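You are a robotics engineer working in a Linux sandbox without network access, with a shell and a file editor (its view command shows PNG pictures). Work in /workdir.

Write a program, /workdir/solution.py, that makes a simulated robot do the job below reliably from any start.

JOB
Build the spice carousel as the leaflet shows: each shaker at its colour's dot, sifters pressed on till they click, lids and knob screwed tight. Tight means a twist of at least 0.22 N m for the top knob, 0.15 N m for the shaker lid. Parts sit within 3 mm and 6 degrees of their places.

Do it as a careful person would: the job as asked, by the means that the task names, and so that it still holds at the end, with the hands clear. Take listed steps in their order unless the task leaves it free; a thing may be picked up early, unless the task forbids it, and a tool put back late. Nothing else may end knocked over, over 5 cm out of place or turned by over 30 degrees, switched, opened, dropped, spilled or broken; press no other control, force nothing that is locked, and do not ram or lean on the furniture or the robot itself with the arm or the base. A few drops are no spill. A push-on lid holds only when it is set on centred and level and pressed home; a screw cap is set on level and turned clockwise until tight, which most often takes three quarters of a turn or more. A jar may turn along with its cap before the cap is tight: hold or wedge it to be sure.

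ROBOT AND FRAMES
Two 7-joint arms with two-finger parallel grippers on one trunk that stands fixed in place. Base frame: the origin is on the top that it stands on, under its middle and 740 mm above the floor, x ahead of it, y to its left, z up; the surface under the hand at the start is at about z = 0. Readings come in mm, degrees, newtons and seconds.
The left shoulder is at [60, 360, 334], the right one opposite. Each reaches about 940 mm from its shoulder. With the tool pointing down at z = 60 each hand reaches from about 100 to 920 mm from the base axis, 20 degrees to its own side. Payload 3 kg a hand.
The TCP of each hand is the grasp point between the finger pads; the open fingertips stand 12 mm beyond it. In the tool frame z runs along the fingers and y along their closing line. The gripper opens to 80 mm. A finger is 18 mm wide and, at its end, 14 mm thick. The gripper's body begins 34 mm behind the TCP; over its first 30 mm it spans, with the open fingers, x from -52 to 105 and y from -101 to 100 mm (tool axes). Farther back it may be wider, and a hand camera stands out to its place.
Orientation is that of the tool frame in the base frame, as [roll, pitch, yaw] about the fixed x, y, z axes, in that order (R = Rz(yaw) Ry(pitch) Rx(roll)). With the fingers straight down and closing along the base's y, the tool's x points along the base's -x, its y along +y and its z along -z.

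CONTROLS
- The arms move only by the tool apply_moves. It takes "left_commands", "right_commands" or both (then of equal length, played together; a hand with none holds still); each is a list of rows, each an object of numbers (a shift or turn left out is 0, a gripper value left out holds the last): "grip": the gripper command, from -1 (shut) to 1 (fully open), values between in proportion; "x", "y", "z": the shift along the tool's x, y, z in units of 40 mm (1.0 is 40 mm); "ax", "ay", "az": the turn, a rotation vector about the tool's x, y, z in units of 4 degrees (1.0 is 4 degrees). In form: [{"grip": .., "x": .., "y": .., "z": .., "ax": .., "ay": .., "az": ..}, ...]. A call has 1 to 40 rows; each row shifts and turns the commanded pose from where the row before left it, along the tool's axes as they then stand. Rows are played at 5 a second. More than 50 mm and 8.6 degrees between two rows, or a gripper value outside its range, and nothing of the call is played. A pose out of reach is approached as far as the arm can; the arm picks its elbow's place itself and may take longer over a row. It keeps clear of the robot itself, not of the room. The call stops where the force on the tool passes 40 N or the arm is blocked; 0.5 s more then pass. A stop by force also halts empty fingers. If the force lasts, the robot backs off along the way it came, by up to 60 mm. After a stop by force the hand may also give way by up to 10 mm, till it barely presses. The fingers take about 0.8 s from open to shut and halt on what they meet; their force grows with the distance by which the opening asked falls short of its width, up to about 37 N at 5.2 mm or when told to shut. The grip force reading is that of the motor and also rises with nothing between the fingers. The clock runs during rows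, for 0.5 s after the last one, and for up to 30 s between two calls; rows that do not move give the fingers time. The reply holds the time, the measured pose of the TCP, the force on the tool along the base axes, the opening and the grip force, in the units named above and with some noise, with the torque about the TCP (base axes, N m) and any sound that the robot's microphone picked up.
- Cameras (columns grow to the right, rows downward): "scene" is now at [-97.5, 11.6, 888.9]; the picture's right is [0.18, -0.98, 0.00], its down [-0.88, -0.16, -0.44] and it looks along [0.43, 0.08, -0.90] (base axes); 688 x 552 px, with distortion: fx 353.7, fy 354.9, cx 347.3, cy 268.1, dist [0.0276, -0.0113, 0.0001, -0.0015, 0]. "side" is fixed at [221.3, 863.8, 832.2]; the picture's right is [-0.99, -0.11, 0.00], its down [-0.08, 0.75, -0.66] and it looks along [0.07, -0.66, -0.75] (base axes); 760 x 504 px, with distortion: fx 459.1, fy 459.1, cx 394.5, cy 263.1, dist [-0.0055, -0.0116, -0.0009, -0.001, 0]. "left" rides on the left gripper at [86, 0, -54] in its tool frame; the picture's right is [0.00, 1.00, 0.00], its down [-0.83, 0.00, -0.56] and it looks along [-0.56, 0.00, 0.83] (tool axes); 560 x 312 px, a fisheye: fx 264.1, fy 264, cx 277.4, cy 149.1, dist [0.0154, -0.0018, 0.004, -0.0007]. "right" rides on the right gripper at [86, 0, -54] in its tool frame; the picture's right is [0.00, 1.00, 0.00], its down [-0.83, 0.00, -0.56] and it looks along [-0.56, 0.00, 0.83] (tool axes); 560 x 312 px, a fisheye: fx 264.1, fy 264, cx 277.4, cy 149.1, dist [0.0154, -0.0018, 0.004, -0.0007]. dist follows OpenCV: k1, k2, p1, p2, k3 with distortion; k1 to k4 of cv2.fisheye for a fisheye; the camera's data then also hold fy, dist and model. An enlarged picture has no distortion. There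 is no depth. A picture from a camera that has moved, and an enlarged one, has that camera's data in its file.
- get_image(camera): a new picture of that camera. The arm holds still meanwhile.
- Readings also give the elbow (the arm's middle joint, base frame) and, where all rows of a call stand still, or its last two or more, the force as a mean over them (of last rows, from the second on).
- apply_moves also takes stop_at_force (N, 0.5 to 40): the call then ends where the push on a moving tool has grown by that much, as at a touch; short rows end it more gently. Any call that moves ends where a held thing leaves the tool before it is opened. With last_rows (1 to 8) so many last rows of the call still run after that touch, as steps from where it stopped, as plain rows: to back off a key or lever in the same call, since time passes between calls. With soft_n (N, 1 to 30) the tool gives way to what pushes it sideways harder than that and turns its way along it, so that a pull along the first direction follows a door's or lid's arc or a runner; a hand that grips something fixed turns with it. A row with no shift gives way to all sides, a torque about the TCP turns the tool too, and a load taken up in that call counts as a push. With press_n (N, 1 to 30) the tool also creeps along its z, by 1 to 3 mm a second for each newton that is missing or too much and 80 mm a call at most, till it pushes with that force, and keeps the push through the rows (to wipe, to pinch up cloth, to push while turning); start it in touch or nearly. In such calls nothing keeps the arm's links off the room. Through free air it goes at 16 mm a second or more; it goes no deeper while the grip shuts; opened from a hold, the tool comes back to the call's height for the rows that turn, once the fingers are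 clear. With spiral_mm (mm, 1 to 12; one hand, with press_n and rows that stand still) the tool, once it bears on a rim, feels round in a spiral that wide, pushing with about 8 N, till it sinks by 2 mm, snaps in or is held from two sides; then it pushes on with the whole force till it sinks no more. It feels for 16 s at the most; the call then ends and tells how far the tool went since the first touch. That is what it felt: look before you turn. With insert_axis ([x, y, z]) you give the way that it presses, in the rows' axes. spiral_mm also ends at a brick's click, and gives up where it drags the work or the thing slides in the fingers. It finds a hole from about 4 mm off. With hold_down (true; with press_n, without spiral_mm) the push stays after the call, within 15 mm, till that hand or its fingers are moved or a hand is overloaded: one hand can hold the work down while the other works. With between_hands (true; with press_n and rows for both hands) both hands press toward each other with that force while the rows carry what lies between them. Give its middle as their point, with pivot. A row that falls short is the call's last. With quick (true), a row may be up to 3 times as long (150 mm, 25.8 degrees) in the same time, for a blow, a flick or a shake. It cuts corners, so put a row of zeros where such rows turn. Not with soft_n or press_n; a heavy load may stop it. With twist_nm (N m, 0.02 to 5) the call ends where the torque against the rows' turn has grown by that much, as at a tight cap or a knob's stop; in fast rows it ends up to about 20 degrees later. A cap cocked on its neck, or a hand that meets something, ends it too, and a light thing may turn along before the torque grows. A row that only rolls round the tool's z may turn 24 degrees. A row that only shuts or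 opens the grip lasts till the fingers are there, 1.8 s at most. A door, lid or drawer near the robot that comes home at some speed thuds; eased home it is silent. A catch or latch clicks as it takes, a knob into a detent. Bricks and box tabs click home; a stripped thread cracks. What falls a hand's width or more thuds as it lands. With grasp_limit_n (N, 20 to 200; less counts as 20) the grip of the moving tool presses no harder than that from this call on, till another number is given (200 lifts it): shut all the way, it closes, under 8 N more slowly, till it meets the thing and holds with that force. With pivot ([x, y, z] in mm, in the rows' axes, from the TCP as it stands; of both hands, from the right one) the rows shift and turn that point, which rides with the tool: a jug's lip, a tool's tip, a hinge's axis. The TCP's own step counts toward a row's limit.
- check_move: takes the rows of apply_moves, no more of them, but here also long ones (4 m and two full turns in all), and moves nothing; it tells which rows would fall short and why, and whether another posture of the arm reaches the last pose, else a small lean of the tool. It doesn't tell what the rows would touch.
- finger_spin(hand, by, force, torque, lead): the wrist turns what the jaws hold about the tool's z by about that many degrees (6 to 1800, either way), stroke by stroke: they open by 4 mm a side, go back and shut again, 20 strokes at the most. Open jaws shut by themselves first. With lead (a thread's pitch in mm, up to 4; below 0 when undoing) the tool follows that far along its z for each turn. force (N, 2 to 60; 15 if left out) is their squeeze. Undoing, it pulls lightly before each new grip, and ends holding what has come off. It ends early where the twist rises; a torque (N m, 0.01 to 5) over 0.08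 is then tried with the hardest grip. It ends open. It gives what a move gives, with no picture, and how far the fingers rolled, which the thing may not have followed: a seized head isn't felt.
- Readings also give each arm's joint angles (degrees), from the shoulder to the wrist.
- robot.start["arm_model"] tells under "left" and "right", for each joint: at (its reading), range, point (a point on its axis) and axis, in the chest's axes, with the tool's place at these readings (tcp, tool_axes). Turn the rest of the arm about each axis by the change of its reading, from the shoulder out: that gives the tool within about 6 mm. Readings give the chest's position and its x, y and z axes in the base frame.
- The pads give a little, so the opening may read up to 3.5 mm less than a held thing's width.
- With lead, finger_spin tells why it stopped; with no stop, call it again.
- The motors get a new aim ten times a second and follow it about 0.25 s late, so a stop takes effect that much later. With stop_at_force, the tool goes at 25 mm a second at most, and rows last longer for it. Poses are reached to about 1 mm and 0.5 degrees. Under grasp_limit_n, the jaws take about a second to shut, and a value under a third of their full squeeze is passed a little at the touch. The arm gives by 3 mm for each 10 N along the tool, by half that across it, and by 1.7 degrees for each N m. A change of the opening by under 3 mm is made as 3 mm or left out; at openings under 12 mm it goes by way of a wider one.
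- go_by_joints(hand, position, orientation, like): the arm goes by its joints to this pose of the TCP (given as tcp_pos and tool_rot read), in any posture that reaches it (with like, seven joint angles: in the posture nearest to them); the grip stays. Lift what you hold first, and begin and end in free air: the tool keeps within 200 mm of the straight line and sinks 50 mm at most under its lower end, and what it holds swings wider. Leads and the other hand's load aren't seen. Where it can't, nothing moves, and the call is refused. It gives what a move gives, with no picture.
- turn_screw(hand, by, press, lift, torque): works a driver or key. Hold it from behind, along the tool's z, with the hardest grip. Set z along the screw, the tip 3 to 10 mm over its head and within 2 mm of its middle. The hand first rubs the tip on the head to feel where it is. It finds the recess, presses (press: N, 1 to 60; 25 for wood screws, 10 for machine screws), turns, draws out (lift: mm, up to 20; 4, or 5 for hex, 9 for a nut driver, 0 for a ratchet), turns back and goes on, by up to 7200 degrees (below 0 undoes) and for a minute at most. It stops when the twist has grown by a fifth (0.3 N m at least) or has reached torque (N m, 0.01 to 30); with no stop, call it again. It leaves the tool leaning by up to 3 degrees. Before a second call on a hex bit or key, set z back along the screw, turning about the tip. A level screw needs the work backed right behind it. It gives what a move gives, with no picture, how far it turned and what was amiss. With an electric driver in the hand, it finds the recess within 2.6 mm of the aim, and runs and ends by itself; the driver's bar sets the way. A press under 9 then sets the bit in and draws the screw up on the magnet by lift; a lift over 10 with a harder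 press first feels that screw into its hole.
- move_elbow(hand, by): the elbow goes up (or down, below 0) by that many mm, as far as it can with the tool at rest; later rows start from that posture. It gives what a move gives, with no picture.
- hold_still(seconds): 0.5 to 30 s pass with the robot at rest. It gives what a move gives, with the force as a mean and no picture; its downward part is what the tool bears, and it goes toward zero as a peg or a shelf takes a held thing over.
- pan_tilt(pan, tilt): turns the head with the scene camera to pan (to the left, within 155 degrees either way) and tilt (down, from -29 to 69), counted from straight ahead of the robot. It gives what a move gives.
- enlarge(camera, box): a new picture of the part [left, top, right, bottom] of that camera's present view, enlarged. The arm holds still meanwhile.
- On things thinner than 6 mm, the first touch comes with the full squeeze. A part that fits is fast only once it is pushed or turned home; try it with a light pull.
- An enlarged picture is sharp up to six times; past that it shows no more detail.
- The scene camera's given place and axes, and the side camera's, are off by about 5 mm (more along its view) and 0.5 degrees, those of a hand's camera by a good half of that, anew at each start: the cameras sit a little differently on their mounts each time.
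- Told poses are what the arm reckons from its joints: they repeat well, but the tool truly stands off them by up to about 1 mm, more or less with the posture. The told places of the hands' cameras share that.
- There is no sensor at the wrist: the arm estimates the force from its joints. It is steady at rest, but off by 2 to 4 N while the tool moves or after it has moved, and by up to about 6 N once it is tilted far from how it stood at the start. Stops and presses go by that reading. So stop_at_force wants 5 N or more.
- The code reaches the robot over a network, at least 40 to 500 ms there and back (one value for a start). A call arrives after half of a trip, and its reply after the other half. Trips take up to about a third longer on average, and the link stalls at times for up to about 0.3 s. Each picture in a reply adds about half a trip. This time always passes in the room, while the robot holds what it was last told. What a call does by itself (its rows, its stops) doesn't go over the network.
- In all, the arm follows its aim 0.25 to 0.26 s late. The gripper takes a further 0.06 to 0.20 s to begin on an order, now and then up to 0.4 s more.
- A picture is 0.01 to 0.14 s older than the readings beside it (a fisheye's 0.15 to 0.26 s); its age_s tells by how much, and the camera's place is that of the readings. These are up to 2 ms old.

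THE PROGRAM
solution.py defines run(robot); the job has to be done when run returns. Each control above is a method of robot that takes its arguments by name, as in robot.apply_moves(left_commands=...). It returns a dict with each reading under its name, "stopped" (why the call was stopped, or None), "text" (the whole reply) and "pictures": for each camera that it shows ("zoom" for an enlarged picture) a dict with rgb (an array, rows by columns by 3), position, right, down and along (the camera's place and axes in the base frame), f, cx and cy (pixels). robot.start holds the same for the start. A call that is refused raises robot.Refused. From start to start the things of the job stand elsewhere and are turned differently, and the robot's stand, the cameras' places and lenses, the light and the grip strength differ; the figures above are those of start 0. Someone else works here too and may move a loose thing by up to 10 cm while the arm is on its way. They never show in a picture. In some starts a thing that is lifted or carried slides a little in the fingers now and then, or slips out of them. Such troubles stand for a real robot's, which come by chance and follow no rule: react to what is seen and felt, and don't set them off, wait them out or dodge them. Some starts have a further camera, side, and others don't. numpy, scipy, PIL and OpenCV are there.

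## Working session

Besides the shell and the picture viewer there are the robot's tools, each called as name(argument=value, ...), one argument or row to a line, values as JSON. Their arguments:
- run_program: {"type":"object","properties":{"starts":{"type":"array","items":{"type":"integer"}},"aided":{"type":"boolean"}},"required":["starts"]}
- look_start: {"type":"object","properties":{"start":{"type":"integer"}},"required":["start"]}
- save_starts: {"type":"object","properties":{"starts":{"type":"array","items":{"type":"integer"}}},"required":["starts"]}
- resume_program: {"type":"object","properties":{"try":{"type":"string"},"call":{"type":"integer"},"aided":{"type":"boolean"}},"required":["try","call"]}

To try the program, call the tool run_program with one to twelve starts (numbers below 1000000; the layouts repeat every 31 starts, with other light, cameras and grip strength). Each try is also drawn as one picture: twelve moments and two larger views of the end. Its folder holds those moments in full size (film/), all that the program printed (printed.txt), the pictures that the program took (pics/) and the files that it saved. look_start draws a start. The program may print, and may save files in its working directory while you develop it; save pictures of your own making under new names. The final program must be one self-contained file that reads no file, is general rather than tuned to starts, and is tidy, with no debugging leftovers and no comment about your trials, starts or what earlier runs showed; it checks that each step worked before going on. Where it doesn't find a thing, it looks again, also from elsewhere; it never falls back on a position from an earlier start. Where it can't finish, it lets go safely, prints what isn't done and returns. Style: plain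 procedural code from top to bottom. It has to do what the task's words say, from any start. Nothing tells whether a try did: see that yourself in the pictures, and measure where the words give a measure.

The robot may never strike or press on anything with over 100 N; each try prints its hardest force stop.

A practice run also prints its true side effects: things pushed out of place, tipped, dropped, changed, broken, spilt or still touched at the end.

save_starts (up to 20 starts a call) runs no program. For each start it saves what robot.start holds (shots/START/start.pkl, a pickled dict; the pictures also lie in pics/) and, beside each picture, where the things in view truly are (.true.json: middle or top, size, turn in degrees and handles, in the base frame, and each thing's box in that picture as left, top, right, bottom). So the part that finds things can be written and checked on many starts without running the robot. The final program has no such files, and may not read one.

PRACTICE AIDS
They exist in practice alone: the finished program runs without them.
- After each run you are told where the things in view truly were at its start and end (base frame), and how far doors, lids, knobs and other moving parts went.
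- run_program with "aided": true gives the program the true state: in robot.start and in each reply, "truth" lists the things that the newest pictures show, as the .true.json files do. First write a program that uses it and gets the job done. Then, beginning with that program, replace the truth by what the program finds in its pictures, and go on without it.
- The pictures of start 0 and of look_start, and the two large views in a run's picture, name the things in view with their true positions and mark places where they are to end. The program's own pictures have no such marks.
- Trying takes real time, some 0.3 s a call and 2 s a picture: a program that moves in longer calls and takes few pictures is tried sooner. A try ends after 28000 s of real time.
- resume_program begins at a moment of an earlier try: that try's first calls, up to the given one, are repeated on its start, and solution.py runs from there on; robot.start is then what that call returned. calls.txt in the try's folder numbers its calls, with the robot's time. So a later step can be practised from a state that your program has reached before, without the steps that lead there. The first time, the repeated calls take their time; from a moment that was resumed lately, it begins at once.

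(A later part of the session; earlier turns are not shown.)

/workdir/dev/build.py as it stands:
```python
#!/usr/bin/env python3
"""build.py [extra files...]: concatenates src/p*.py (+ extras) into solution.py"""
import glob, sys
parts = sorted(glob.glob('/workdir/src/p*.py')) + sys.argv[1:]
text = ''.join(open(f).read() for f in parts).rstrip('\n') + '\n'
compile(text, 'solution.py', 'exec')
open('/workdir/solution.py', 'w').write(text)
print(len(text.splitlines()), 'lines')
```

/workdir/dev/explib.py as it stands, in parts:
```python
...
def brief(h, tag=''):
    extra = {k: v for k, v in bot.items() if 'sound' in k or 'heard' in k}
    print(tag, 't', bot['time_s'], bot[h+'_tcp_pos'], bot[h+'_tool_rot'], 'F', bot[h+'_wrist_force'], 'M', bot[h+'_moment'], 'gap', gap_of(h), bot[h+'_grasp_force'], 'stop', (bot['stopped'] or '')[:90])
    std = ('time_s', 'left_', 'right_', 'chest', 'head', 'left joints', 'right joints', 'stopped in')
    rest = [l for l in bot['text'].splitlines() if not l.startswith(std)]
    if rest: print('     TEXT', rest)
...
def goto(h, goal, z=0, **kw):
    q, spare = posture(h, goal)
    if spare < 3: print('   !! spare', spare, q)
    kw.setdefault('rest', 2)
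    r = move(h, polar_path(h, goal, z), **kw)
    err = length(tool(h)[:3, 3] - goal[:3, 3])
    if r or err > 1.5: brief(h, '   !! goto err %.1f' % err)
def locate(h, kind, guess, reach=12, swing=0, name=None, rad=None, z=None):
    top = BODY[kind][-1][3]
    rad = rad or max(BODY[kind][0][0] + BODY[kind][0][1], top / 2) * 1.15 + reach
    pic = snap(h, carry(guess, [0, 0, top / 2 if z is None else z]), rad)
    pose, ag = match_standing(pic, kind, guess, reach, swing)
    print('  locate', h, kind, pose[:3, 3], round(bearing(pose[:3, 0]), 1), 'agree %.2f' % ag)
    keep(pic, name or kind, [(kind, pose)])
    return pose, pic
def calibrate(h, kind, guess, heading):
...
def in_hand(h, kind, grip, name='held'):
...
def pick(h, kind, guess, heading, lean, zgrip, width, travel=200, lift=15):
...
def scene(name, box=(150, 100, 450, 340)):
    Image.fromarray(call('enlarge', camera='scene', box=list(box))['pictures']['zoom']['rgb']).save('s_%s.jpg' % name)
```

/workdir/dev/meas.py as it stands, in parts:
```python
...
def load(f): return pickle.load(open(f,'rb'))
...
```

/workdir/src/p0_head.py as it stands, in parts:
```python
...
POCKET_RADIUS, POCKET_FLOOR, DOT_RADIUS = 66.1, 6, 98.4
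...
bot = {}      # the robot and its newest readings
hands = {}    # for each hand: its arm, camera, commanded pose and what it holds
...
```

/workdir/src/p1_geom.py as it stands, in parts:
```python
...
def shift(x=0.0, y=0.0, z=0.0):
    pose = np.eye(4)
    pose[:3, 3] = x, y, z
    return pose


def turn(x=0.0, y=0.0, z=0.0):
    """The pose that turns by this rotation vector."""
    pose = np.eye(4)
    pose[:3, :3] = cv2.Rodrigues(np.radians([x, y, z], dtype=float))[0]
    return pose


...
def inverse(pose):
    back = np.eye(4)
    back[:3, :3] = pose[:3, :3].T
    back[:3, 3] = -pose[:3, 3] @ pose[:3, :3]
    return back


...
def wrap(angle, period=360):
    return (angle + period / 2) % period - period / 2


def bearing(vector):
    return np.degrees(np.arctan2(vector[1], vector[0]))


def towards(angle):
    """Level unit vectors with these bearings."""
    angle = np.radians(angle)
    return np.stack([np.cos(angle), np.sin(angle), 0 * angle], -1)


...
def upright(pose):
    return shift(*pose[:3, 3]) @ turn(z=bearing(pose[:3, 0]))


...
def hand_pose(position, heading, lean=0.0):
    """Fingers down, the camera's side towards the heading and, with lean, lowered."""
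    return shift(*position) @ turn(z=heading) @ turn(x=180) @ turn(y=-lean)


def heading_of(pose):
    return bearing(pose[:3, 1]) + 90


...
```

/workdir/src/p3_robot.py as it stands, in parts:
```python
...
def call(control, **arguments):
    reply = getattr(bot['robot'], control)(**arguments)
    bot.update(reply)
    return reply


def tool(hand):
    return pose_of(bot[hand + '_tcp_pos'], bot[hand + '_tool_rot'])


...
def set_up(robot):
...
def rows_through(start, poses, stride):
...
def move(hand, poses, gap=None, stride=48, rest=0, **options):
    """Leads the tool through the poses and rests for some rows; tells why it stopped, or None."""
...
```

resume_program(
  try="runs/007_start6",
  call=60,
)

```text
start 6: the program ran to its end; ended at 160 s after 25 calls; force stops 0; side effects: spice knob is still touched; picture: runs/008_start6/film.png
truly, at the start (base frame, mm): carousel foot middle [344.0, 182.0, 79.0], turned -5.0 degrees; glide ring middle [485.0, 219.0, 5.0], turned -90.0 degrees; jar rack middle [395.0, 552.0, 31.0], turned -137.0 degrees; handle sleeve middle [281.0, 317.0, 30.0], turned -159.0 degrees; cumin shaker middle [419.0, -244.0, 42.0], turned 154.0 degrees; chilli shaker middle [419.0, -44.0, 42.0], turned 152.0 degrees; garlic shaker middle [614.0, -162.0, 42.0], turned 66.0 degrees; oregano shaker middle [513.0, -50.0, 42.0], turned 81.0 degrees; paprika shaker middle [500.0, -229.0, 42.0], turned -28.0 degrees; top knob middle [505.0, 317.0, 12.0], turned -104.0 degrees; sifter middle [347.0, 64.0, 5.0], turned -166.0 degrees; shaker lid middle [438.0, 65.0, 12.0], turned 35.0 degrees; sifter middle [244.0, -66.0, 5.0], turned 165.0 degrees; shaker lid middle [411.0, -121.0, 12.0], turned -109.0 degrees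; sifter middle [155.0, -63.0, 5.0], turned -120.0 degrees; shaker lid middle [334.0, -86.0, 12.0], turned -80.0 degrees
truly, at the end (base frame, mm): carousel foot middle [345.0, 182.0, 79.0], turned -5.0 degrees; glide ring middle [345.0, 182.0, 19.0], turned -91.0 degrees; jar rack middle [345.0, 181.0, 54.0], turned -168.0 degrees; handle sleeve middle [345.0, 182.0, 115.0], turned -179.0 degrees; cumin shaker middle [419.0, -244.0, 42.0], turned 154.0 degrees; chilli shaker middle [419.0, -44.0, 42.0], turned 152.0 degrees; garlic shaker middle [614.0, -162.0, 42.0], turned 66.0 degrees; oregano shaker middle [513.0, -50.0, 42.0], turned 81.0 degrees; paprika shaker middle [500.0, -229.0, 42.0], turned -28.0 degrees; top knob middle [345.0, 182.0, 162.0], turned 107.0 degrees; sifter middle [347.0, 64.0, 5.0], turned -166.0 degrees; shaker lid middle [438.0, 65.0, 12.0], turned 35.0 degrees; sifter middle [244.0, -66.0, 5.0], turned 165.0 degrees; shaker lid middle [411.0, -121.0, 12.0], turned -109.0 degrees; sifter middle [155.0, -63.0, 5.0], turned -120.0 degrees; shaker lid middle [334.0, -86.0, 12.0], turned -80.0 degrees
-0.14, 0.24, 0.07] gap 44.5 0.1 stop 
turn 3 t 126.3 [344.7, 182.3, 164.1] [-179.6, 0.2, 150.0] F [-6.0, 4.1, 6.2] M [-0.23, 0.2, -0.14] gap 33.9 32.9 stop 
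turn 4 t 128.2 [344.6, 182.4, 163.8] [-179.6, 0.3, 90.1] F [-5.2, 7.2, 10.2] M [-0.18, 0.38, -0.09] gap 33.9 32.3 stop 
turn 5 t 130.6 [344.6, 182.5, 163.7] [-179.7, 0.2, 29.9] F [-6.3, 3.6, 9.7] M [0.28, 0.36, -0.21] gap 33.9 33.5 stop 
turn 6 t 132.9 [344.8, 182.5, 163.4] [-179.9, -0.1, -29.9] F [-8.5, 5.4, 12.4] M [0.18, 0.04, 0.03] gap 33.9 33.4 stop 
 back t 137.5 [345.9, 180.7, 161.2] [-179.9, 0.2, -149.6] F [0.3, 1.0, -1.5] M [0.04, 0.0, -0.11] gap 44.1 0.1 stop 
turn 7 t 140.7 [344.8, 182.2, 159.9] [-179.8, 0.1, 149.9] F [-7.5, 4.3, 7.8] M [0.07, -0.02, -0.05] gap 33.1 32.9 stop 
turn 8 t 142.6 [344.8, 182.2, 159.7] [-179.9, 0.2, 90.2] F [-6.5, 5.3, 8.2] M [0.05, 0.34, -0.17] gap 33.1 32.4 stop 
turn 9 t 144.6 [344.8, 182.2, 159.5] [-179.9, 0.1, 30.0] F [-5.1, 3.1, 6.5] M [0.06, 0.32, -0.04] gap 33.1 33.1 stop 
turn 10 t 146.5 [344.9, 182.2, 159.2] [180.0, -0.1, -29.7] F [-2.1, 4.5, 5.1] M [0.11, 0.25, -0.02] gap 33.1 33.2 stop 
 back t 151.1 [345.4, 181.1, 157.2] [-179.6, 0.2, -149.8] F [-1.1, -0.4, -0.3] M [-0.05, 0.0, -0.05] gap 44.1 0.0 stop 
turn 11 t 155.0 [345.1, 182.1, 156.5] [-179.7, 0.3, 150.2] F [-3.4, 7.3, 8.5] M [-0.28, 0.23, -0.06] gap 33.1 33.0 stop 
turn 12 t 156.9 [345.0, 182.0, 156.3] [-179.7, 0.3, 90.0] F [-4.7, 5.8, 6.7] M [-0.08, 0.39, 0.05] gap 33.1 33.1 stop 
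turn 13 t 158.8 [344.7, 182.0, 155.8] [-179.9, 0.1, 30.2] F [-6.0, 3.0, 9.5] M [0.15, 0.37, 0.01] gap 33.1 33.1 stop 
still t 160.2 [344.8, 182.0, 155.8] [180.0, 0.0, 30.3] F [-6.6, 3.1, 9.7] M [0.13, 0.3, 0.04] gap 33.1 33.0 stop 
time_s: 160.2
left_tcp_pos: [344.8, 182.0, 155.8]
left_tool_rot: [180.0, 0.0, 30.3]
left_wrist_force: [-6.6, 3.1, 9.7]
left_mean force: [-6.36, 3.08, 9.89]
left_moment: [0.13, 0.3, 0.04]
left_finger_gap: 33.1
left_grasp_force: 33.0
left_joint angles: [43.3, -16.4, -13.3, 167.4, -7.8, 28.9, -112.4]
left_elbow: [64.1, 381.9, 660.1]
right_tcp_pos: [464.9, -310.9, 304.0]
right_tool_rot: [180.0, 0.0, -180.0]
right_wrist_force: [0.0, -0.7, -1.8]
right_mean force: [0.0, -0.69, -1.8]
right_moment: [-0.01, -0.17, 0.01]
right_finger_gap: 80.0
right_grasp_force: 0.1
right_joint angles: [3.8, -22.5, 3.0, 146.5, 1.4, 56.0, 5.8]
right_elbow: [15.1, -359.1, 657.9]
chest position: [0.0, -0.1, 334.1]
chest axes: [[1.0, 0.0, 0.0001], [0.0, 1.0, 0.0001], [-0.0001, -0.0001, 1.0]]
head pan, tilt: [13.0, 60.9]
```

```bash
cd /workdir && head -12 runs/008_start6/printed.txt | cut -c1-420
```

```text
['stopped', 'text', 'time_s', 'left_tcp_pos', 'left_tool_rot', 'left_wrist_force', 'left_moment', 'left_finger_gap', 'left_grasp_force', 'left_joint angles', 'left_elbow', 'right_tcp_pos', 'right_tool_rot', 'right_wrist_force', 'right_moment', 'right_finger_gap', 'right_grasp_force', 'right_joint angles', 'right_elbow', "left joints allow a turn about the tool's z of", 'chest position', 'chest axes', 'head pan, tilt'
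begin t 110.2 [345.2, 181.7, 171.1] [180.0, 0.4, 149.8] F [-4.2, 0.5, -2.9] M [-0.05, 0.01, -0.16] gap 33.5 33.1 stop stopped in row 1 (left hand): the force on the tool changed by as much as was asked; the c
press 8 t 112.2 [345.4, 181.5, 171.5] [-180.0, 0.3, 149.8] F [-4.1, 4.7, 9.3] M [0.09, 0.35, -0.18] gap 33.5 32.8 stop 
turn 0 t 114.5 [344.0, 181.2, 167.5] [179.8, 0.4, 89.6] F [-7.1, -0.1, 5.0] M [-0.03, 0.3, 0.0] gap 33.5 32.8 stop 
turn 1 t 116.4 [343.8, 181.5, 167.4] [179.9, 0.2, 29.7] F [-9.7, 4.0, 7.0] M [0.18, 0.36, -0.06] gap 33.5 32.9 stop 
turn 2 t 118.3 [344.0, 182.4, 167.4] [180.0, -0.1, -30.4] F [-7.8, 5.5, 9.7] M [-0.05, 0.23, -0.15] gap 33.5 32.9 stop 
 back t 122.9 [345.3, 181.0, 164.9] [-179.7, 0.4, -149.8] F [1.2, 1.5, 0.1] M [-0.14, 0.24, 0.07] gap 44.5 0.1 stop 
turn 3 t 126.3 [344.7, 182.3, 164.1] [-179.6, 0.2, 150.0] F [-6.0, 4.1, 6.2] M [-0.23, 0.2, -0.14] gap 33.9 32.9 stop 
turn 4 t 128.2 [344.6, 182.4, 163.8] [-179.6, 0.3, 90.1] F [-5.2, 7.2, 10.2] M [-0.18, 0.38, -0.09] gap 33.9 32.3 stop 
turn 5 t 130.6 [344.6, 182.5, 163.7] [-179.7, 0.2, 29.9] F [-6.3, 3.6, 9.7] M [0.28, 0.36, -0.21] gap 33.9 33.5 stop 
turn 6 t 132.9 [344.8, 182.5, 163.4] [-179.9, -0.1, -29.9] F [-8.5, 5.4, 12.4] M [0.18, 0.04, 0.03] gap 33.9 33.4 stop 
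 back t 137.5 [345.9, 180.7, 161.2] [-179.9, 0.2, -149.6] F [0.3, 1.0, -1.5] M [0.04, 0.0, -0.11] gap 44.1 0.1 stop 
```

```bash
cd /workdir && cat >> dev/explib.py <<'E'
def raw(h, rows, **kw):
    r = call('apply_moves', **{h + '_commands': rows}, **kw); hands[h]['aim'] = tool(h); return r
def resume(robot, start):
    s0 = pickle.load(open('/workdir/shots/%d/start.pkl' % start, 'rb'))
    for k in ('arm_model', 'pictures'): robot.start[k] = s0[k]
    set_up(robot)
E
cat > dev/exp2.py <<'E'
def run(robot):
    resume(robot, 6)
    h = 'left'
    brief(h, 'begin')
    move(h, [], gap=44); brief(h, 'open')
    goto(h, hand_pose((344.6, 182.0, 163), 150), gap=44); brief(h, 'there')
    for k in range(3):
        call('finger_spin', hand=h, by=720, force=20, torque=0.3, lead=1.25); brief(h, 'spin %d' % k)
        print(bot[h + '_joint angles'])
E
python3 dev/build.py dev/explib.py dev/exp2.py; tail -3 runs/008_start6/calls.txt
```

```text
609 lines
83 156.9 s apply_moves
84 158.8 s apply_moves
85 160.2 s hold_still
```

resume_program(
  try="runs/008_start6",
  call=85,
)

```text
start 6: the program ran to its end; ended at 318 s after 5 calls; force stops 0; side effects: none; picture: runs/009_start6/film.png
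truly, at the start (base frame, mm): carousel foot middle [344.0, 182.0, 79.0], turned -5.0 degrees; glide ring middle [485.0, 219.0, 5.0], turned -90.0 degrees; jar rack middle [395.0, 552.0, 31.0], turned -137.0 degrees; handle sleeve middle [281.0, 317.0, 30.0], turned -159.0 degrees; cumin shaker middle [419.0, -244.0, 42.0], turned 154.0 degrees; chilli shaker middle [419.0, -44.0, 42.0], turned 152.0 degrees; garlic shaker middle [614.0, -162.0, 42.0], turned 66.0 degrees; oregano shaker middle [513.0, -50.0, 42.0], turned 81.0 degrees; paprika shaker middle [500.0, -229.0, 42.0], turned -28.0 degrees; top knob middle [505.0, 317.0, 12.0], turned -104.0 degrees; sifter middle [347.0, 64.0, 5.0], turned -166.0 degrees; shaker lid middle [438.0, 65.0, 12.0], turned 35.0 degrees; sifter middle [244.0, -66.0, 5.0], turned 165.0 degrees; shaker lid middle [411.0, -121.0, 12.0], turned -109.0 degrees; sifter middle [155.0, -63.0, 5.0], turned -120.0 degrees; shaker lid middle [334.0, -86.0, 12.0], turned -80.0 degrees
truly, at the end (base frame, mm): carousel foot middle [344.0, 189.0, 79.0], turned -18.0 degrees; jar rack middle [344.0, 188.0, 54.0], turned 180.0 degrees; handle sleeve middle [344.0, 188.0, 115.0], turned 168.0 degrees; cumin shaker middle [419.0, -244.0, 42.0], turned 154.0 degrees; chilli shaker middle [419.0, -44.0, 42.0], turned 152.0 degrees; garlic shaker middle [614.0, -162.0, 42.0], turned 66.0 degrees; oregano shaker middle [513.0, -50.0, 42.0], turned 81.0 degrees; paprika shaker middle [500.0, -229.0, 42.0], turned -28.0 degrees; top knob middle [344.0, 189.0, 157.0], turned -175.0 degrees; sifter middle [347.0, 64.0, 5.0], turned -166.0 degrees; shaker lid middle [438.0, 65.0, 12.0], turned 35.0 degrees; sifter middle [244.0, -66.0, 5.0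], turned 165.0 degrees; shaker lid middle [411.0, -121.0, 12.0], turned -109.0 degrees; sifter middle [155.0, -63.0, 5.0], turned -120.0 degrees; shaker lid middle [334.0, -86.0, 12.0], turned -80.0 degrees; sifter middle [193.0, -249.0, 5.0], turned -60.0 degrees
begin t 160.2 [345.0, 182.0, 155.8] [180.0, 0.0, 30.3] F [-6.6, 3.1, 9.7] M [0.13, 0.3, 0.04] gap 33.1 33.4 stop 
open t 162.0 [344.9, 182.0, 155.7] [180.0, 0.0, 30.3] F [-0.2, -0.3, -0.8] M [-0.07, 0.11, 0.02] gap 44.1 0.0 stop 
   !! goto err 2.3 t 166.7 [345.6, 181.3, 161.0] [179.9, 0.5, 149.7] F [-1.1, -1.0, -3.0] M [0.19, 0.1, -0.02] gap 44.1 0.1 stop 
there t 166.7 [345.6, 181.3, 161.0] [179.9, 0.5, 149.7] F [-1.1, -1.0, -3.0] M [0.19, 0.1, -0.02] gap 44.1 0.1 stop 
spin 0 t 230.2 [344.5, 181.8, 157.6] [179.6, -0.1, -106.6] F [0.1, 0.7, -1.4] M [0.03, 0.01, -0.28] gap 51.9 0.0 stop 
     TEXT ['fingers rolled: 642.0', 'strokes: 9']
[99.7, -56.4, -79.7, 161.2, -68.3, 61.7, -208.3]
spin 1 t 291.8 [345.2, 182.0, 154.5] [-179.9, 1.0, -27.5] F [0.3, 0.6, -2.4] M [0.02, 0.13, 0.06] gap 52.6 0.1 stop the twist at the wrist rose to the torque asked for
     TEXT ['fingers rolled: 652.0', 'strokes: 6', 'stopped: the twist at the wrist rose to the torque asked for']
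[73.0, -21.0, -48.0, 165.6, -29.2, 33.3, -155.3]
spin 2 t 317.6 [342.2, 182.0, 153.8] [-179.6, -0.6, 78.5] F [1.8, 0.9, -2.4] M [-0.07, 0.25, -0.04] gap 51.9 0.1 stop the twist at the wrist rose to the torque asked for
     TEXT ['fingers rolled: 74.0', 'strokes: 3', 'stopped: the twist at the wrist rose to the torque asked for']
[51.8, -16.9, -22.9, 167.2, -14.0, 29.7, -59.4]
```

```bash
cd /workdir && cat > dev/exp2.py <<'E'
def run(robot):
    resume(robot, 6)
    h = 'left'
    move(h, [], gap=44); brief(h, 'open')
    z = 163.0
    for k in range(8):
        goal = hand_pose((344.7, 182.0, z), 250)
        d = wrap(heading_of(tool(h)) - 250) % 360
        if k: raw(h, [{'az': -(360 - d) / 4 / 12}] * 12)
        else: raw(h, [{'az': -220 / 4 / 10}] * 10)
        move(h, [goal], rest=2); brief(h, 'there'); print(bot[h + '_joint angles'])
        move(h, [], gap=0); brief(h, 'shut')
        raw(h, [{'az': 5.0, 'z': 1.25 * 20 / 360 / 40}] * 13, twist_nm=0.3); brief(h, 'turn %d' % k); print(bot[h + '_joint angles'])
        z -= 0.9
        if bot['stopped']: break
        move(h, [], gap=44)
    raw(h, [{'z': 0}] * 6, press_n=25); brief(h, 'press')
    for k in range(16):
        raw(h, [{'az': 0.5}, {'z': 0}, {'z': 0}], press_n=25); brief(h, 'inch %d' % k)
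E
python3 dev/build.py dev/explib.py dev/exp2.py; cat > /usr/local/bin/x 2>/dev/null; cat > dev/p <<'E'
#!/bin/bash
# prints the newest run's printed.txt
d=$(ls -d /workdir/runs/* | tail -1); echo $d; cut -c1-${1:-220} $d/printed.txt
E
chmod +x dev/p
```

```text
619 linesbash: /usr/local/bin/x: No such file or directory
```

resume_program(
  try="runs/008_start6",
  call=85,
)

```text
start 6: the program ran to its end; ended at 253 s after 47 calls; force stops 1, the hardest at 45 N; side effects: spice knob is still touched; picture: runs/010_start6/film.png
truly, at the start (base frame, mm): carousel foot middle [344.0, 182.0, 79.0], turned -5.0 degrees; glide ring middle [485.0, 219.0, 5.0], turned -90.0 degrees; jar rack middle [395.0, 552.0, 31.0], turned -137.0 degrees; handle sleeve middle [281.0, 317.0, 30.0], turned -159.0 degrees; cumin shaker middle [419.0, -244.0, 42.0], turned 154.0 degrees; chilli shaker middle [419.0, -44.0, 42.0], turned 152.0 degrees; garlic shaker middle [614.0, -162.0, 42.0], turned 66.0 degrees; oregano shaker middle [513.0, -50.0, 42.0], turned 81.0 degrees; paprika shaker middle [500.0, -229.0, 42.0], turned -28.0 degrees; top knob middle [505.0, 317.0, 12.0], turned -104.0 degrees; sifter middle [347.0, 64.0, 5.0], turned -166.0 degrees; shaker lid middle [438.0, 65.0, 12.0], turned 35.0 degrees; sifter middle [244.0, -66.0, 5.0], turned 165.0 degrees; shaker lid middle [411.0, -121.0, 12.0], turned -109.0 degrees; sifter middle [155.0, -63.0, 5.0], turned -120.0 degrees; shaker lid middle [334.0, -86.0, 12.0], turned -80.0 degrees
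truly, at the end (base frame, mm): jar rack middle [344.0, 182.0, 54.0], turned -172.0 degrees; handle sleeve middle [345.0, 182.0, 115.0], turned 176.0 degrees; cumin shaker middle [419.0, -244.0, 42.0], turned 154.0 degrees; chilli shaker middle [419.0, -44.0, 42.0], turned 152.0 degrees; garlic shaker middle [614.0, -162.0, 42.0], turned 66.0 degrees; oregano shaker middle [513.0, -50.0, 42.0], turned 81.0 degrees; paprika shaker middle [500.0, -229.0, 42.0], turned -28.0 degrees; top knob middle [344.0, 182.0, 157.0], turned 174.0 degrees; sifter middle [347.0, 64.0, 5.0], turned -166.0 degrees; shaker lid middle [438.0, 65.0, 12.0], turned 35.0 degrees; sifter middle [244.0, -66.0, 5.0], turned 165.0 degrees; shaker lid middle [411.0, -121.0, 12.0], turned -109.0 degrees; sifter middle [155.0, -63.0, 5.0], turned -120.0 degrees; shaker lid middle [334.0, -86.0, 12.0], turned -80.0 degrees; sifter middle [193.0, -249.0, 5.0], turned -60.0 degrees; shaker lid middle [339.0, -286.0, 12.0], turned -15.0 degrees
-110.2] F [4.6, 1.3, -1.8] M [0.02, 0.23, -0.07] gap 33.9 32.4 stop 
turn 5 t 227.2 [344.1, 181.7, 157.4] [-180.0, -0.1, -161.4] F [-0.5, -1.7, -0.3] M [0.16, 0.04, -0.17] gap 33.9 33.0 stop stopped in row 4 (left hand): the torque grew by the amount asked; the commanded pose is n
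[17.8, -17.1, 16.9, 167.4, 10.2, 29.5, 43.7]
press t 229.3 [344.2, 181.6, 157.2] [-179.9, 0.1, -161.0] F [-8.7, 4.3, 23.4] M [0.25, 0.33, -0.4] gap 33.9 32.9 stop 
inch 0 t 230.8 [344.4, 181.7, 156.7] [-179.8, 0.0, -162.5] F [-13.0, 6.2, 26.9] M [0.06, -0.19, 0.24] gap 33.9 32.6 stop 
inch 1 t 232.3 [344.8, 181.8, 156.2] [-179.6, 0.2, -164.3] F [-9.8, 4.0, 24.3] M [0.37, 0.09, 0.23] gap 33.9 33.3 stop 
inch 2 t 233.8 [345.5, 181.7, 155.5] [-179.6, 0.0, -166.8] F [-6.3, 7.4, 24.1] M [-0.17, 0.02, 0.11] gap 33.9 33.0 stop 
inch 3 t 235.3 [345.1, 181.7, 155.0] [-179.9, 0.3, -168.5] F [-5.9, 7.6, 25.2] M [-0.12, 0.09, 0.11] gap 33.9 32.7 stop 
inch 4 t 236.8 [345.1, 181.6, 154.8] [180.0, 0.2, -169.9] F [-9.2, 5.7, 24.1] M [-0.25, -0.34, 0.41] gap 33.9 32.9 stop 
inch 5 t 238.3 [345.2, 181.6, 154.8] [180.0, 0.1, -171.9] F [-9.0, 7.1, 26.7] M [0.34, 0.1, 0.66] gap 33.5 32.9 stop 
inch 6 t 239.8 [345.2, 181.6, 154.8] [180.0, 0.3, -173.7] F [-6.6, 1.4, 22.9] M [0.12, 0.17, 0.62] gap 33.5 32.8 stop 
inch 7 t 241.3 [345.3, 181.6, 154.8] [180.0, 0.3, -175.4] F [-5.9, 1.1, 24.7] M [0.23, 0.27, 0.63] gap 33.5 33.0 stop 
inch 8 t 242.8 [345.3, 181.5, 154.8] [180.0, 0.2, -177.6] F [-5.8, 0.7, 26.4] M [0.49, 0.25, 0.82] gap 33.5 33.1 stop 
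inch 9 t 244.2 [345.3, 181.5, 154.8] [-180.0, 0.2, -179.2] F [-7.7, 2.0, 28.0] M [0.42, 0.1, 0.86] gap 33.5 33.2 stop 
inch 10 t 245.7 [345.4, 181.4, 154.8] [180.0, 0.3, 178.8] F [-7.0, 1.7, 25.9] M [0.23, 0.1, 0.92] gap 33.5 32.6 stop 
inch 11 t 247.2 [345.4, 181.4, 154.8] [180.0, 0.1, 177.0] F [-5.9, 1.0, 26.4] M [0.21, 0.25, 0.92] gap 33.5 33.0 stop 
inch 12 t 248.8 [345.5, 181.4, 154.8] [180.0, 0.2, 175.1] F [-7.0, -0.5, 25.2] M [0.29, 0.11, 0.96] gap 33.5 33.1 stop 
inch 13 t 250.2 [345.5, 181.5, 154.8] [180.0, 0.1, 173.0] F [-6.5, 1.9, 26.5] M [0.4, -0.01, 1.01] gap 33.5 33.0 stop 
inch 14 t 251.7 [345.6, 181.6, 154.8] [180.0, 0.3, 171.3] F [-5.4, 0.5, 25.7] M [0.49, 0.2, 1.21] gap 33.5 33.3 stop 
inch 15 t 253.1 [346.1, 181.9, 154.8] [-180.0, 0.1, 169.3] F [0.6, 2.3, 0.1] M [-0.22, 0.28, -0.32] gap 33.5 32.8 stop stopped in row 3 (left hand): the force on the tool passed its limit at 45 N (the readings
     TEXT ['stops so far: 1, the hardest at 45 N']
```

```bash
cd /workdir && dev/p | head -45
```

```text
/workdir/runs/010_start6
open t 162.0 [344.9, 182.0, 155.7] [180.0, 0.0, 30.3] F [-0.1, -0.2, -0.8] M [-0.09, 0.12, 0.01] gap 44.1 0.0 stop 
there t 166.4 [345.2, 181.6, 162.9] [179.9, 0.0, -110.8] F [-0.2, -0.1, -2.0] M [0.1, 0.11, -0.09] gap 44.1 0.0 stop 
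[9.5, -19.1, 26.5, 166.8, 16.2, 31.5, 90.0]
shut t 168.2 [345.0, 181.2, 163.0] [179.9, 0.0, -110.8] F [0.1, -0.7, -2.5] M [0.14, 0.12, -0.06] gap 33.5 32.7 stop 
turn 0 t 171.7 [345.6, 182.0, 162.2] [179.9, 0.0, -10.9] F [1.8, -0.7, -0.6] M [0.22, -0.12, -0.06] gap 33.5 32.9 stop 
[49.8, -18.2, -21.0, 167.0, -12.6, 30.7, -150.3]
there t 178.0 [345.2, 181.4, 161.8] [179.7, 0.3, -110.4] F [1.2, 0.0, -1.2] M [-0.06, 0.11, -0.14] gap 43.7 0.0 stop 
[10.0, -18.6, 25.9, 166.7, 15.1, 31.4, 91.2]
shut t 179.4 [344.8, 181.6, 161.7] [179.8, 0.3, -110.5] F [-2.7, 0.3, -1.7] M [-0.01, -0.08, -0.13] gap 33.9 33.1 stop 
turn 1 t 183.8 [345.5, 181.9, 160.9] [179.9, 0.1, -10.5] F [0.8, -0.5, -2.0] M [0.1, 0.2, -0.08] gap 33.9 32.4 stop 
[50.1, -18.0, -21.3, 167.1, -12.5, 30.4, -149.9]
there t 190.0 [344.9, 182.6, 161.5] [-179.9, 0.0, -110.0] F [0.4, -1.1, -3.7] M [0.17, 0.14, -0.11] gap 44.1 0.0 stop 
[8.8, -18.9, 27.3, 167.0, 16.7, 31.0, 90.4]
shut t 191.5 [345.0, 182.5, 161.5] [-179.9, 0.0, -110.5] F [1.0, -1.4, -1.4] M [0.21, 0.14, -0.09] gap 33.5 32.3 stop 
turn 2 t 195.4 [344.4, 182.2, 160.4] [180.0, 0.1, -10.4] F [1.2, 0.3, -2.7] M [-0.05, 0.08, -0.17] gap 33.5 33.3 stop 
[49.3, -18.0, -20.4, 167.2, -12.3, 30.4, -149.9]
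there t 201.4 [344.8, 181.3, 160.2] [179.8, 0.0, -110.4] F [2.1, 0.1, -2.4] M [-0.17, 0.16, -0.03] gap 44.5 0.1 stop 
[10.0, -18.3, 26.0, 166.9, 15.7, 30.8, 90.8]
shut t 202.7 [344.7, 181.4, 160.2] [179.8, 0.0, -110.4] F [1.0, 1.8, -2.3] M [-0.28, 0.11, -0.06] gap 33.9 33.0 stop 
turn 3 t 206.6 [345.3, 182.0, 159.3] [179.9, 0.0, -10.7] F [-0.1, -0.7, 0.1] M [0.24, 0.12, -0.11] gap 33.9 33.2 stop 
[50.1, -17.7, -21.3, 167.2, -12.5, 29.9, -150.1]
there t 212.7 [344.5, 182.2, 159.2] [-179.9, -0.3, -110.1] F [-0.1, -1.3, -0.5] M [0.13, -0.01, 0.0] gap 44.1 0.0 stop 
[8.8, -18.4, 27.3, 167.1, 17.2, 30.3, 89.9]
shut t 214.0 [344.8, 182.1, 159.2] [-179.9, -0.3, -110.2] F [1.2, -1.2, -0.2] M [0.16, 0.1, 0.01] gap 33.5 33.0 stop 
turn 4 t 217.7 [344.8, 182.0, 158.1] [180.0, 0.0, -10.3] F [0.6, 1.3, 0.0] M [0.11, 0.07, -0.06] gap 33.5 33.1 stop 
[51.4, -17.6, -22.8, 167.1, -13.5, 29.9, -149.0]
there t 223.7 [344.8, 182.1, 157.8] [180.0, -0.1, -110.2] F [0.9, 0.2, -1.8] M [0.01, 0.19, -0.06] gap 43.7 0.0 stop 
[9.7, -17.9, 26.2, 167.1, 15.9, 30.1, 90.7]
shut t 225.6 [344.8, 182.0, 157.8] [180.0, -0.1, -110.2] F [4.6, 1.3, -1.8] M [0.02, 0.23, -0.07] gap 33.9 32.4 stop 
turn 5 t 227.2 [344.1, 181.7, 157.4] [-180.0, -0.1, -161.4] F [-0.5, -1.7, -0.3] M [0.16, 0.04, -0.17] gap 33.9 33.0 stop stopped in row 4 (left hand): the torque grew by the amount asked; the commanded pose is n
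[17.8, -17.1, 16.9, 167.4, 10.2, 29.5, 43.7]
press t 229.3 [344.2, 181.6, 157.2] [-179.9, 0.1, -161.0] F [-8.7, 4.3, 23.4] M [0.25, 0.33, -0.4] gap 33.9 32.9 stop 
inch 0 t 230.8 [344.4, 181.7, 156.7] [-179.8, 0.0, -162.5] F [-13.0, 6.2, 26.9] M [0.06, -0.19, 0.24] gap 33.9 32.6 stop 
inch 1 t 232.3 [344.8, 181.8, 156.2] [-179.6, 0.2, -164.3] F [-9.8, 4.0, 24.3] M [0.37, 0.09, 0.23] gap 33.9 33.3 stop 
inch 2 t 233.8 [345.5, 181.7, 155.5] [-179.6, 0.0, -166.8] F [-6.3, 7.4, 24.1] M [-0.17, 0.02, 0.11] gap 33.9 33.0 stop 
inch 3 t 235.3 [345.1, 181.7, 155.0] [-179.9, 0.3, -168.5] F [-5.9, 7.6, 25.2] M [-0.12, 0.09, 0.11] gap 33.9 32.7 stop 
inch 4 t 236.8 [345.1, 181.6, 154.8] [180.0, 0.2, -169.9] F [-9.2, 5.7, 24.1] M [-0.25, -0.34, 0.41] gap 33.9 32.9 stop 
inch 5 t 238.3 [345.2, 181.6, 154.8] [180.0, 0.1, -171.9] F [-9.0, 7.1, 26.7] M [0.34, 0.1, 0.66] gap 33.5 32.9 stop 
inch 6 t 239.8 [345.2, 181.6, 154.8] [180.0, 0.3, -173.7] F [-6.6, 1.4, 22.9] M [0.12, 0.17, 0.62] gap 33.5 32.8 stop 
inch 7 t 241.3 [345.3, 181.6, 154.8] [180.0, 0.3, -175.4] F [-5.9, 1.1, 24.7] M [0.23, 0.27, 0.63] gap 33.5 33.0 stop 
inch 8 t 242.8 [345.3, 181.5, 154.8] [180.0, 0.2, -177.6] F [-5.8, 0.7, 26.4] M [0.49, 0.25, 0.82] gap 33.5 33.1 stop 
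inch 9 t 244.2 [345.3, 181.5, 154.8] [-180.0, 0.2, -179.2] F [-7.7, 2.0, 28.0] M [0.42, 0.1, 0.86] gap 33.5 33.2 stop 
inch 10 t 245.7 [345.4, 181.4, 154.8] [180.0, 0.3, 178.8] F [-7.0, 1.7, 25.9] M [0.23, 0.1, 0.92] gap 33.5 32.6 stop 
inch 11 t 247.2 [345.4, 181.4, 154.8] [180.0, 0.1, 177.0] F [-5.9, 1.0, 26.4] M [0.21, 0.25, 0.92] gap 33.5 33.0 stop 
```

```bash
cd /workdir && cat > dev/exp3.py <<'E'
def run(robot):
    resume(robot, 6)
    move('left', [shift(z=80) @ tool('left')])
    goto('left', hand_pose((330, 650, 300), 200), z=300)
    h = 'right'
    goto(h, hand_pose((300, -100, 230), 200), z=300)
    sif = calibrate(h, 'sifter', shift(244, -66), 230)
    c = np.array([344, 189, 0.])
    goto(h, hand_pose(c + 66 * towards(-110.) + [0, 0, 230], -110, 12), z=240)
    rack, _ = locate(h, 'rack', shift(344, 189, 23.3), 8, 36)
    a = bearing(rack[:3, 0]); a = -110 + wrap(a + 110, 72)
    pocket = shift(*rack[:3, 3]) @ turn(z=a) @ shift(POCKET_RADIUS, 0, POCKET_FLOOR)
    print('pocket', pocket[:3, 3], a)
    def over(target, z, grip): return shift(*target[:2, 3], z) @ turn(z=a - heading_of(inverse(grip))) @ inverse(grip)
    grip = pick(h, 'shaker', shift(419, -44) @ turn(z=152), 242, 12, 56, 44, travel=200)
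    goto(h, over(pocket, 125, grip), z=200); brief(h, 'over')
    rack2, _ = locate(h, 'rack', rack, 4, 3)
    move(h, [over(pocket, 58, grip)], rest=2); brief(h, 'near')
    rack2, _ = locate(h, 'rack', rack, 4, 3)
    grip = in_hand(h, 'shaker', grip)
    move(h, [over(pocket, 24, grip)], stop_at_force=7); brief(h, 'down'); print('bottom', (tool(h) @ grip)[:3, 3])
    jar = upright(tool(h) @ grip)
    move(h, [], gap=54); brief(h, 'open')
    move(h, [shift(z=70) @ hands[h]['aim']], rest=2)
    jar, _ = locate(h, 'shaker', jar, 4, 3)
    grip = pick(h, 'sifter', sif, 230, 12, 14.5, 36, travel=200)
    goto(h, over(jar, 150, grip), z=190); brief(h, 'over')
    jar, _ = locate(h, 'shaker', jar, 4, 3)
    move(h, [over(jar, jar[2, 3] + 88, grip)], rest=2); brief(h, 'near')
    grip = in_hand(h, 'sifter', grip)
    move(h, [over(jar, jar[2, 3] + 65, grip)], stop_at_force=6); brief(h, 'touch'); print('bottom rel', (tool(h) @ grip)[:3, 3] - jar[:3, 3])
    for k in range(10):
        move(h, [shift(z=-1.5 * (k + 1)) @ (T0 if k else (T0 := tool(h)))]) if not k else raw(h, rows_through(np.eye(4), [shift(*(-1.5 * tool(h)[2, :3]))], 40))
        brief(h, 'push %d' % k); print('   bottom rel', (tool(h) @ grip)[:3, 3] - jar[:3, 3])
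        if bot[h + '_wrist_force'][2] > 26: break
    grip = in_hand(h, 'sifter', grip)
    move(h, [shift(z=6) @ tool(h)], gap=50); brief(h, 'open')
    move(h, [shift(z=50) @ tool(h)], rest=2)
    locate(h, 'sifter', jar @ shift(z=75.5), 4)
    jar, _ = locate(h, 'shaker', jar, 4, 3)
    grip = pick(h, 'lid', shift(334, -86), 230, 12, 22, 44, travel=200)
    goto(h, over(jar, 150, grip), z=190); brief(h, 'over')
    jar, _ = locate(h, 'shaker', jar, 4, 3)
    move(h, [over(jar, jar[2, 3] + 88, grip)], rest=2); brief(h, 'near')
    move(h, [over(jar, jar[2, 3] + 60, grip)], stop_at_force=6); brief(h, 'touch'); print('bottom rel', (tool(h) @ grip)[:3, 3] - jar[:3, 3])
    print('jar', jar.tolist(), 'grip', grip.tolist(), 'mount', hands[h]['mount'].tolist(), 'a', a)
    scene('end')
E
python3 dev/build.py dev/explib.py dev/exp3.py; tail -1 runs/009_start6/calls.txt
```

```text
647 lines
90 317.6 s finger_spin
```

resume_program(
  try="runs/009_start6",
  call=90,
)

```text
start 6: the program ran to its end; ended at 433 s after 69 calls; force stops 0; side effects: spice garlic lid is still touched; picture: runs/011_start6/film.png
truly, at the start (base frame, mm): carousel foot middle [344.0, 182.0, 79.0], turned -5.0 degrees; glide ring middle [485.0, 219.0, 5.0], turned -90.0 degrees; jar rack middle [395.0, 552.0, 31.0], turned -137.0 degrees; handle sleeve middle [281.0, 317.0, 30.0], turned -159.0 degrees; cumin shaker middle [419.0, -244.0, 42.0], turned 154.0 degrees; chilli shaker middle [419.0, -44.0, 42.0], turned 152.0 degrees; garlic shaker middle [614.0, -162.0, 42.0], turned 66.0 degrees; oregano shaker middle [513.0, -50.0, 42.0], turned 81.0 degrees; paprika shaker middle [500.0, -229.0, 42.0], turned -28.0 degrees; top knob middle [505.0, 317.0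, 12.0], turned -104.0 degrees; sifter middle [347.0, 64.0, 5.0], turned -166.0 degrees; shaker lid middle [438.0, 65.0, 12.0], turned 35.0 degrees; sifter middle [244.0, -66.0, 5.0], turned 165.0 degrees; shaker lid middle [411.0, -121.0, 12.0], turned -109.0 degrees; sifter middle [155.0, -63.0, 5.0], turned -120.0 degrees; shaker lid middle [334.0, -86.0, 12.0], turned -80.0 degrees
truly, at the end (base frame, mm): jar rack middle [344.0, 188.0, 54.0], turned 180.0 degrees; handle sleeve middle [344.0, 188.0, 115.0], turned 168.0 degrees; cumin shaker middle [419.0, -244.0, 42.0], turned 154.0 degrees; chilli shaker middle [304.0, 135.0, 71.0], turned 144.0 degrees; garlic shaker middle [614.0, -162.0, 42.0], turned 66.0 degrees; oregano shaker middle [513.0, -50.0, 42.0], turned 81.0 degrees; paprika shaker middle [500.0, -229.0, 42.0], turned -28.0 degrees; top knob middle [344.0, 189.0, 157.0], turned -175.0 degrees; sifter middle [347.0, 64.0, 5.0], turned -166.0 degrees; shaker lid middle [438.0, 65.0, 12.0], turned 35.0 degrees; sifter middle [304.0, 136.0, 110.0], turned 168.0 degrees; sifter middle [155.0, -63.0, 5.0], turned -120.0 degrees; shaker lid middle [304.0, 136.0, 110.0], turned -76.0 degrees; sifter middle [193.0, -249.0, 5.0], turned -60.0 degrees; shaker lid middle [339.0, -286.0, 12.0], turned -15.0 degrees; sifter middle [343.0, -351.0, 5.0], turned 179.0 degrees
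0.09, 0.15] gap 34.7 32.7 stop 
   bottom rel [ 0.38  1.59 75.26]
push 8 t 405.8 [304.1, 135.5, 119.2] [179.9, 12.0, -126.4] F [-0.6, -1.2, 14.7] M [0.08, 0.07, 0.14] gap 34.7 32.5 stop 
   bottom rel [ 0.42  1.59 75.16]
push 9 t 406.9 [304.2, 135.5, 118.3] [-179.9, 12.1, -126.3] F [-0.6, -2.1, 15.9] M [0.06, -0.1, 0.06] gap 35.1 32.7 stop 
     TEXT ['heard: snap']
   bottom rel [ 0.57  1.58 74.26]
  in hand sifter shift(tool) [-0.06 -0.13 -0.18] turn [ 0.   -0.59  0.  ] agree 0.61 was 0.44
open t 409.2 [303.4, 134.3, 116.4] [-179.9, 12.1, -126.4] F [0.1, 0.4, -1.4] M [0.11, -0.15, 0.18] gap 49.9 0.1 stop 
  locate right sifter [303.84 135.03 104.55] 143.7 agree 0.72
  locate right shaker [303.93 135.15  28.49] 144.2 agree 0.41
   !! spare -90.0 [ 38.21   8.05   0.   163.51 -26.75  -4.2   15.17]
  locate right lid [334.29 -86.47  -0.18] 0.0 agree 0.78
at grip t 418.5 [333.9, -85.8, 22.1] [-179.9, 12.2, -130.0] F [0.3, -0.6, -2.9] M [0.22, -0.2, -0.04] gap 64.0 0.0 stop 
shut t 420.4 [333.9, -85.9, 22.2] [-179.9, 12.2, -130.0] F [0.2, -0.5, -2.9] M [0.23, -0.21, -0.04] gap 42.5 32.9 stop 
lifted t 422.0 [333.5, -86.2, 36.4] [-179.9, 12.2, -130.0] F [0.2, 0.6, -2.5] M [-0.04, 0.03, -0.11] gap 42.5 32.8 stop 
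  in hand lid shift(tool) [-0.43 -0.27  0.33] turn [ 0.   -0.56  0.  ] agree 0.65 was 0.50
over t 427.7 [304.3, 135.3, 171.9] [-179.9, 11.6, -126.0] F [0.0, 0.7, -0.9] M [-0.21, 0.02, 0.14] gap 42.5 32.7 stop 
  locate right shaker [303.84 135.07  28.34] 144.2 agree 0.40
near t 429.9 [303.8, 135.2, 139.2] [-180.0, 11.5, -126.1] F [-0.7, -0.4, -1.4] M [-0.04, -0.15, 0.03] gap 42.5 32.8 stop 
touch t 432.0 [304.0, 135.9, 119.9] [-179.9, 11.5, -126.1] F [0.1, 0.4, -1.2] M [-0.01, -0.02, -0.01] gap 42.5 33.0 stop stopped in row 1 (right hand): the force on the tool changed by as much as was asked; the 
bottom rel [ 0.43  0.67 68.94]
jar [[-0.8113806862730062, -0.5845180766607185, 0.0, 303.841678522371], [0.5845180766607186, -0.8113806862730062, 0.0, 135.06955596979714], [0.0, 0.0, 1.0, 28.338962112314995], [0.0, 0.0, 0.0, 1.0]] grip [[-0.6295864902156979, -0.7502853203861548, -0.2017245382964701, 4.479356299851219], [-0.7658061962660773, 0.6430691717271195, -0.0017059116855774343, -0.27388319858636123], [0.1310027522549105, 0.15340788241560974, -0.9794408101127894, 22.17190038372874], [0.0, 0.0, 0.0, 1.0]] mount [-2.2712001859216784, 1.0864209626548067, 4.142239574849005, -0.13797864242853733, 0.3527027107277257, -0.39481776226200804] a -126.02289102098561
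```

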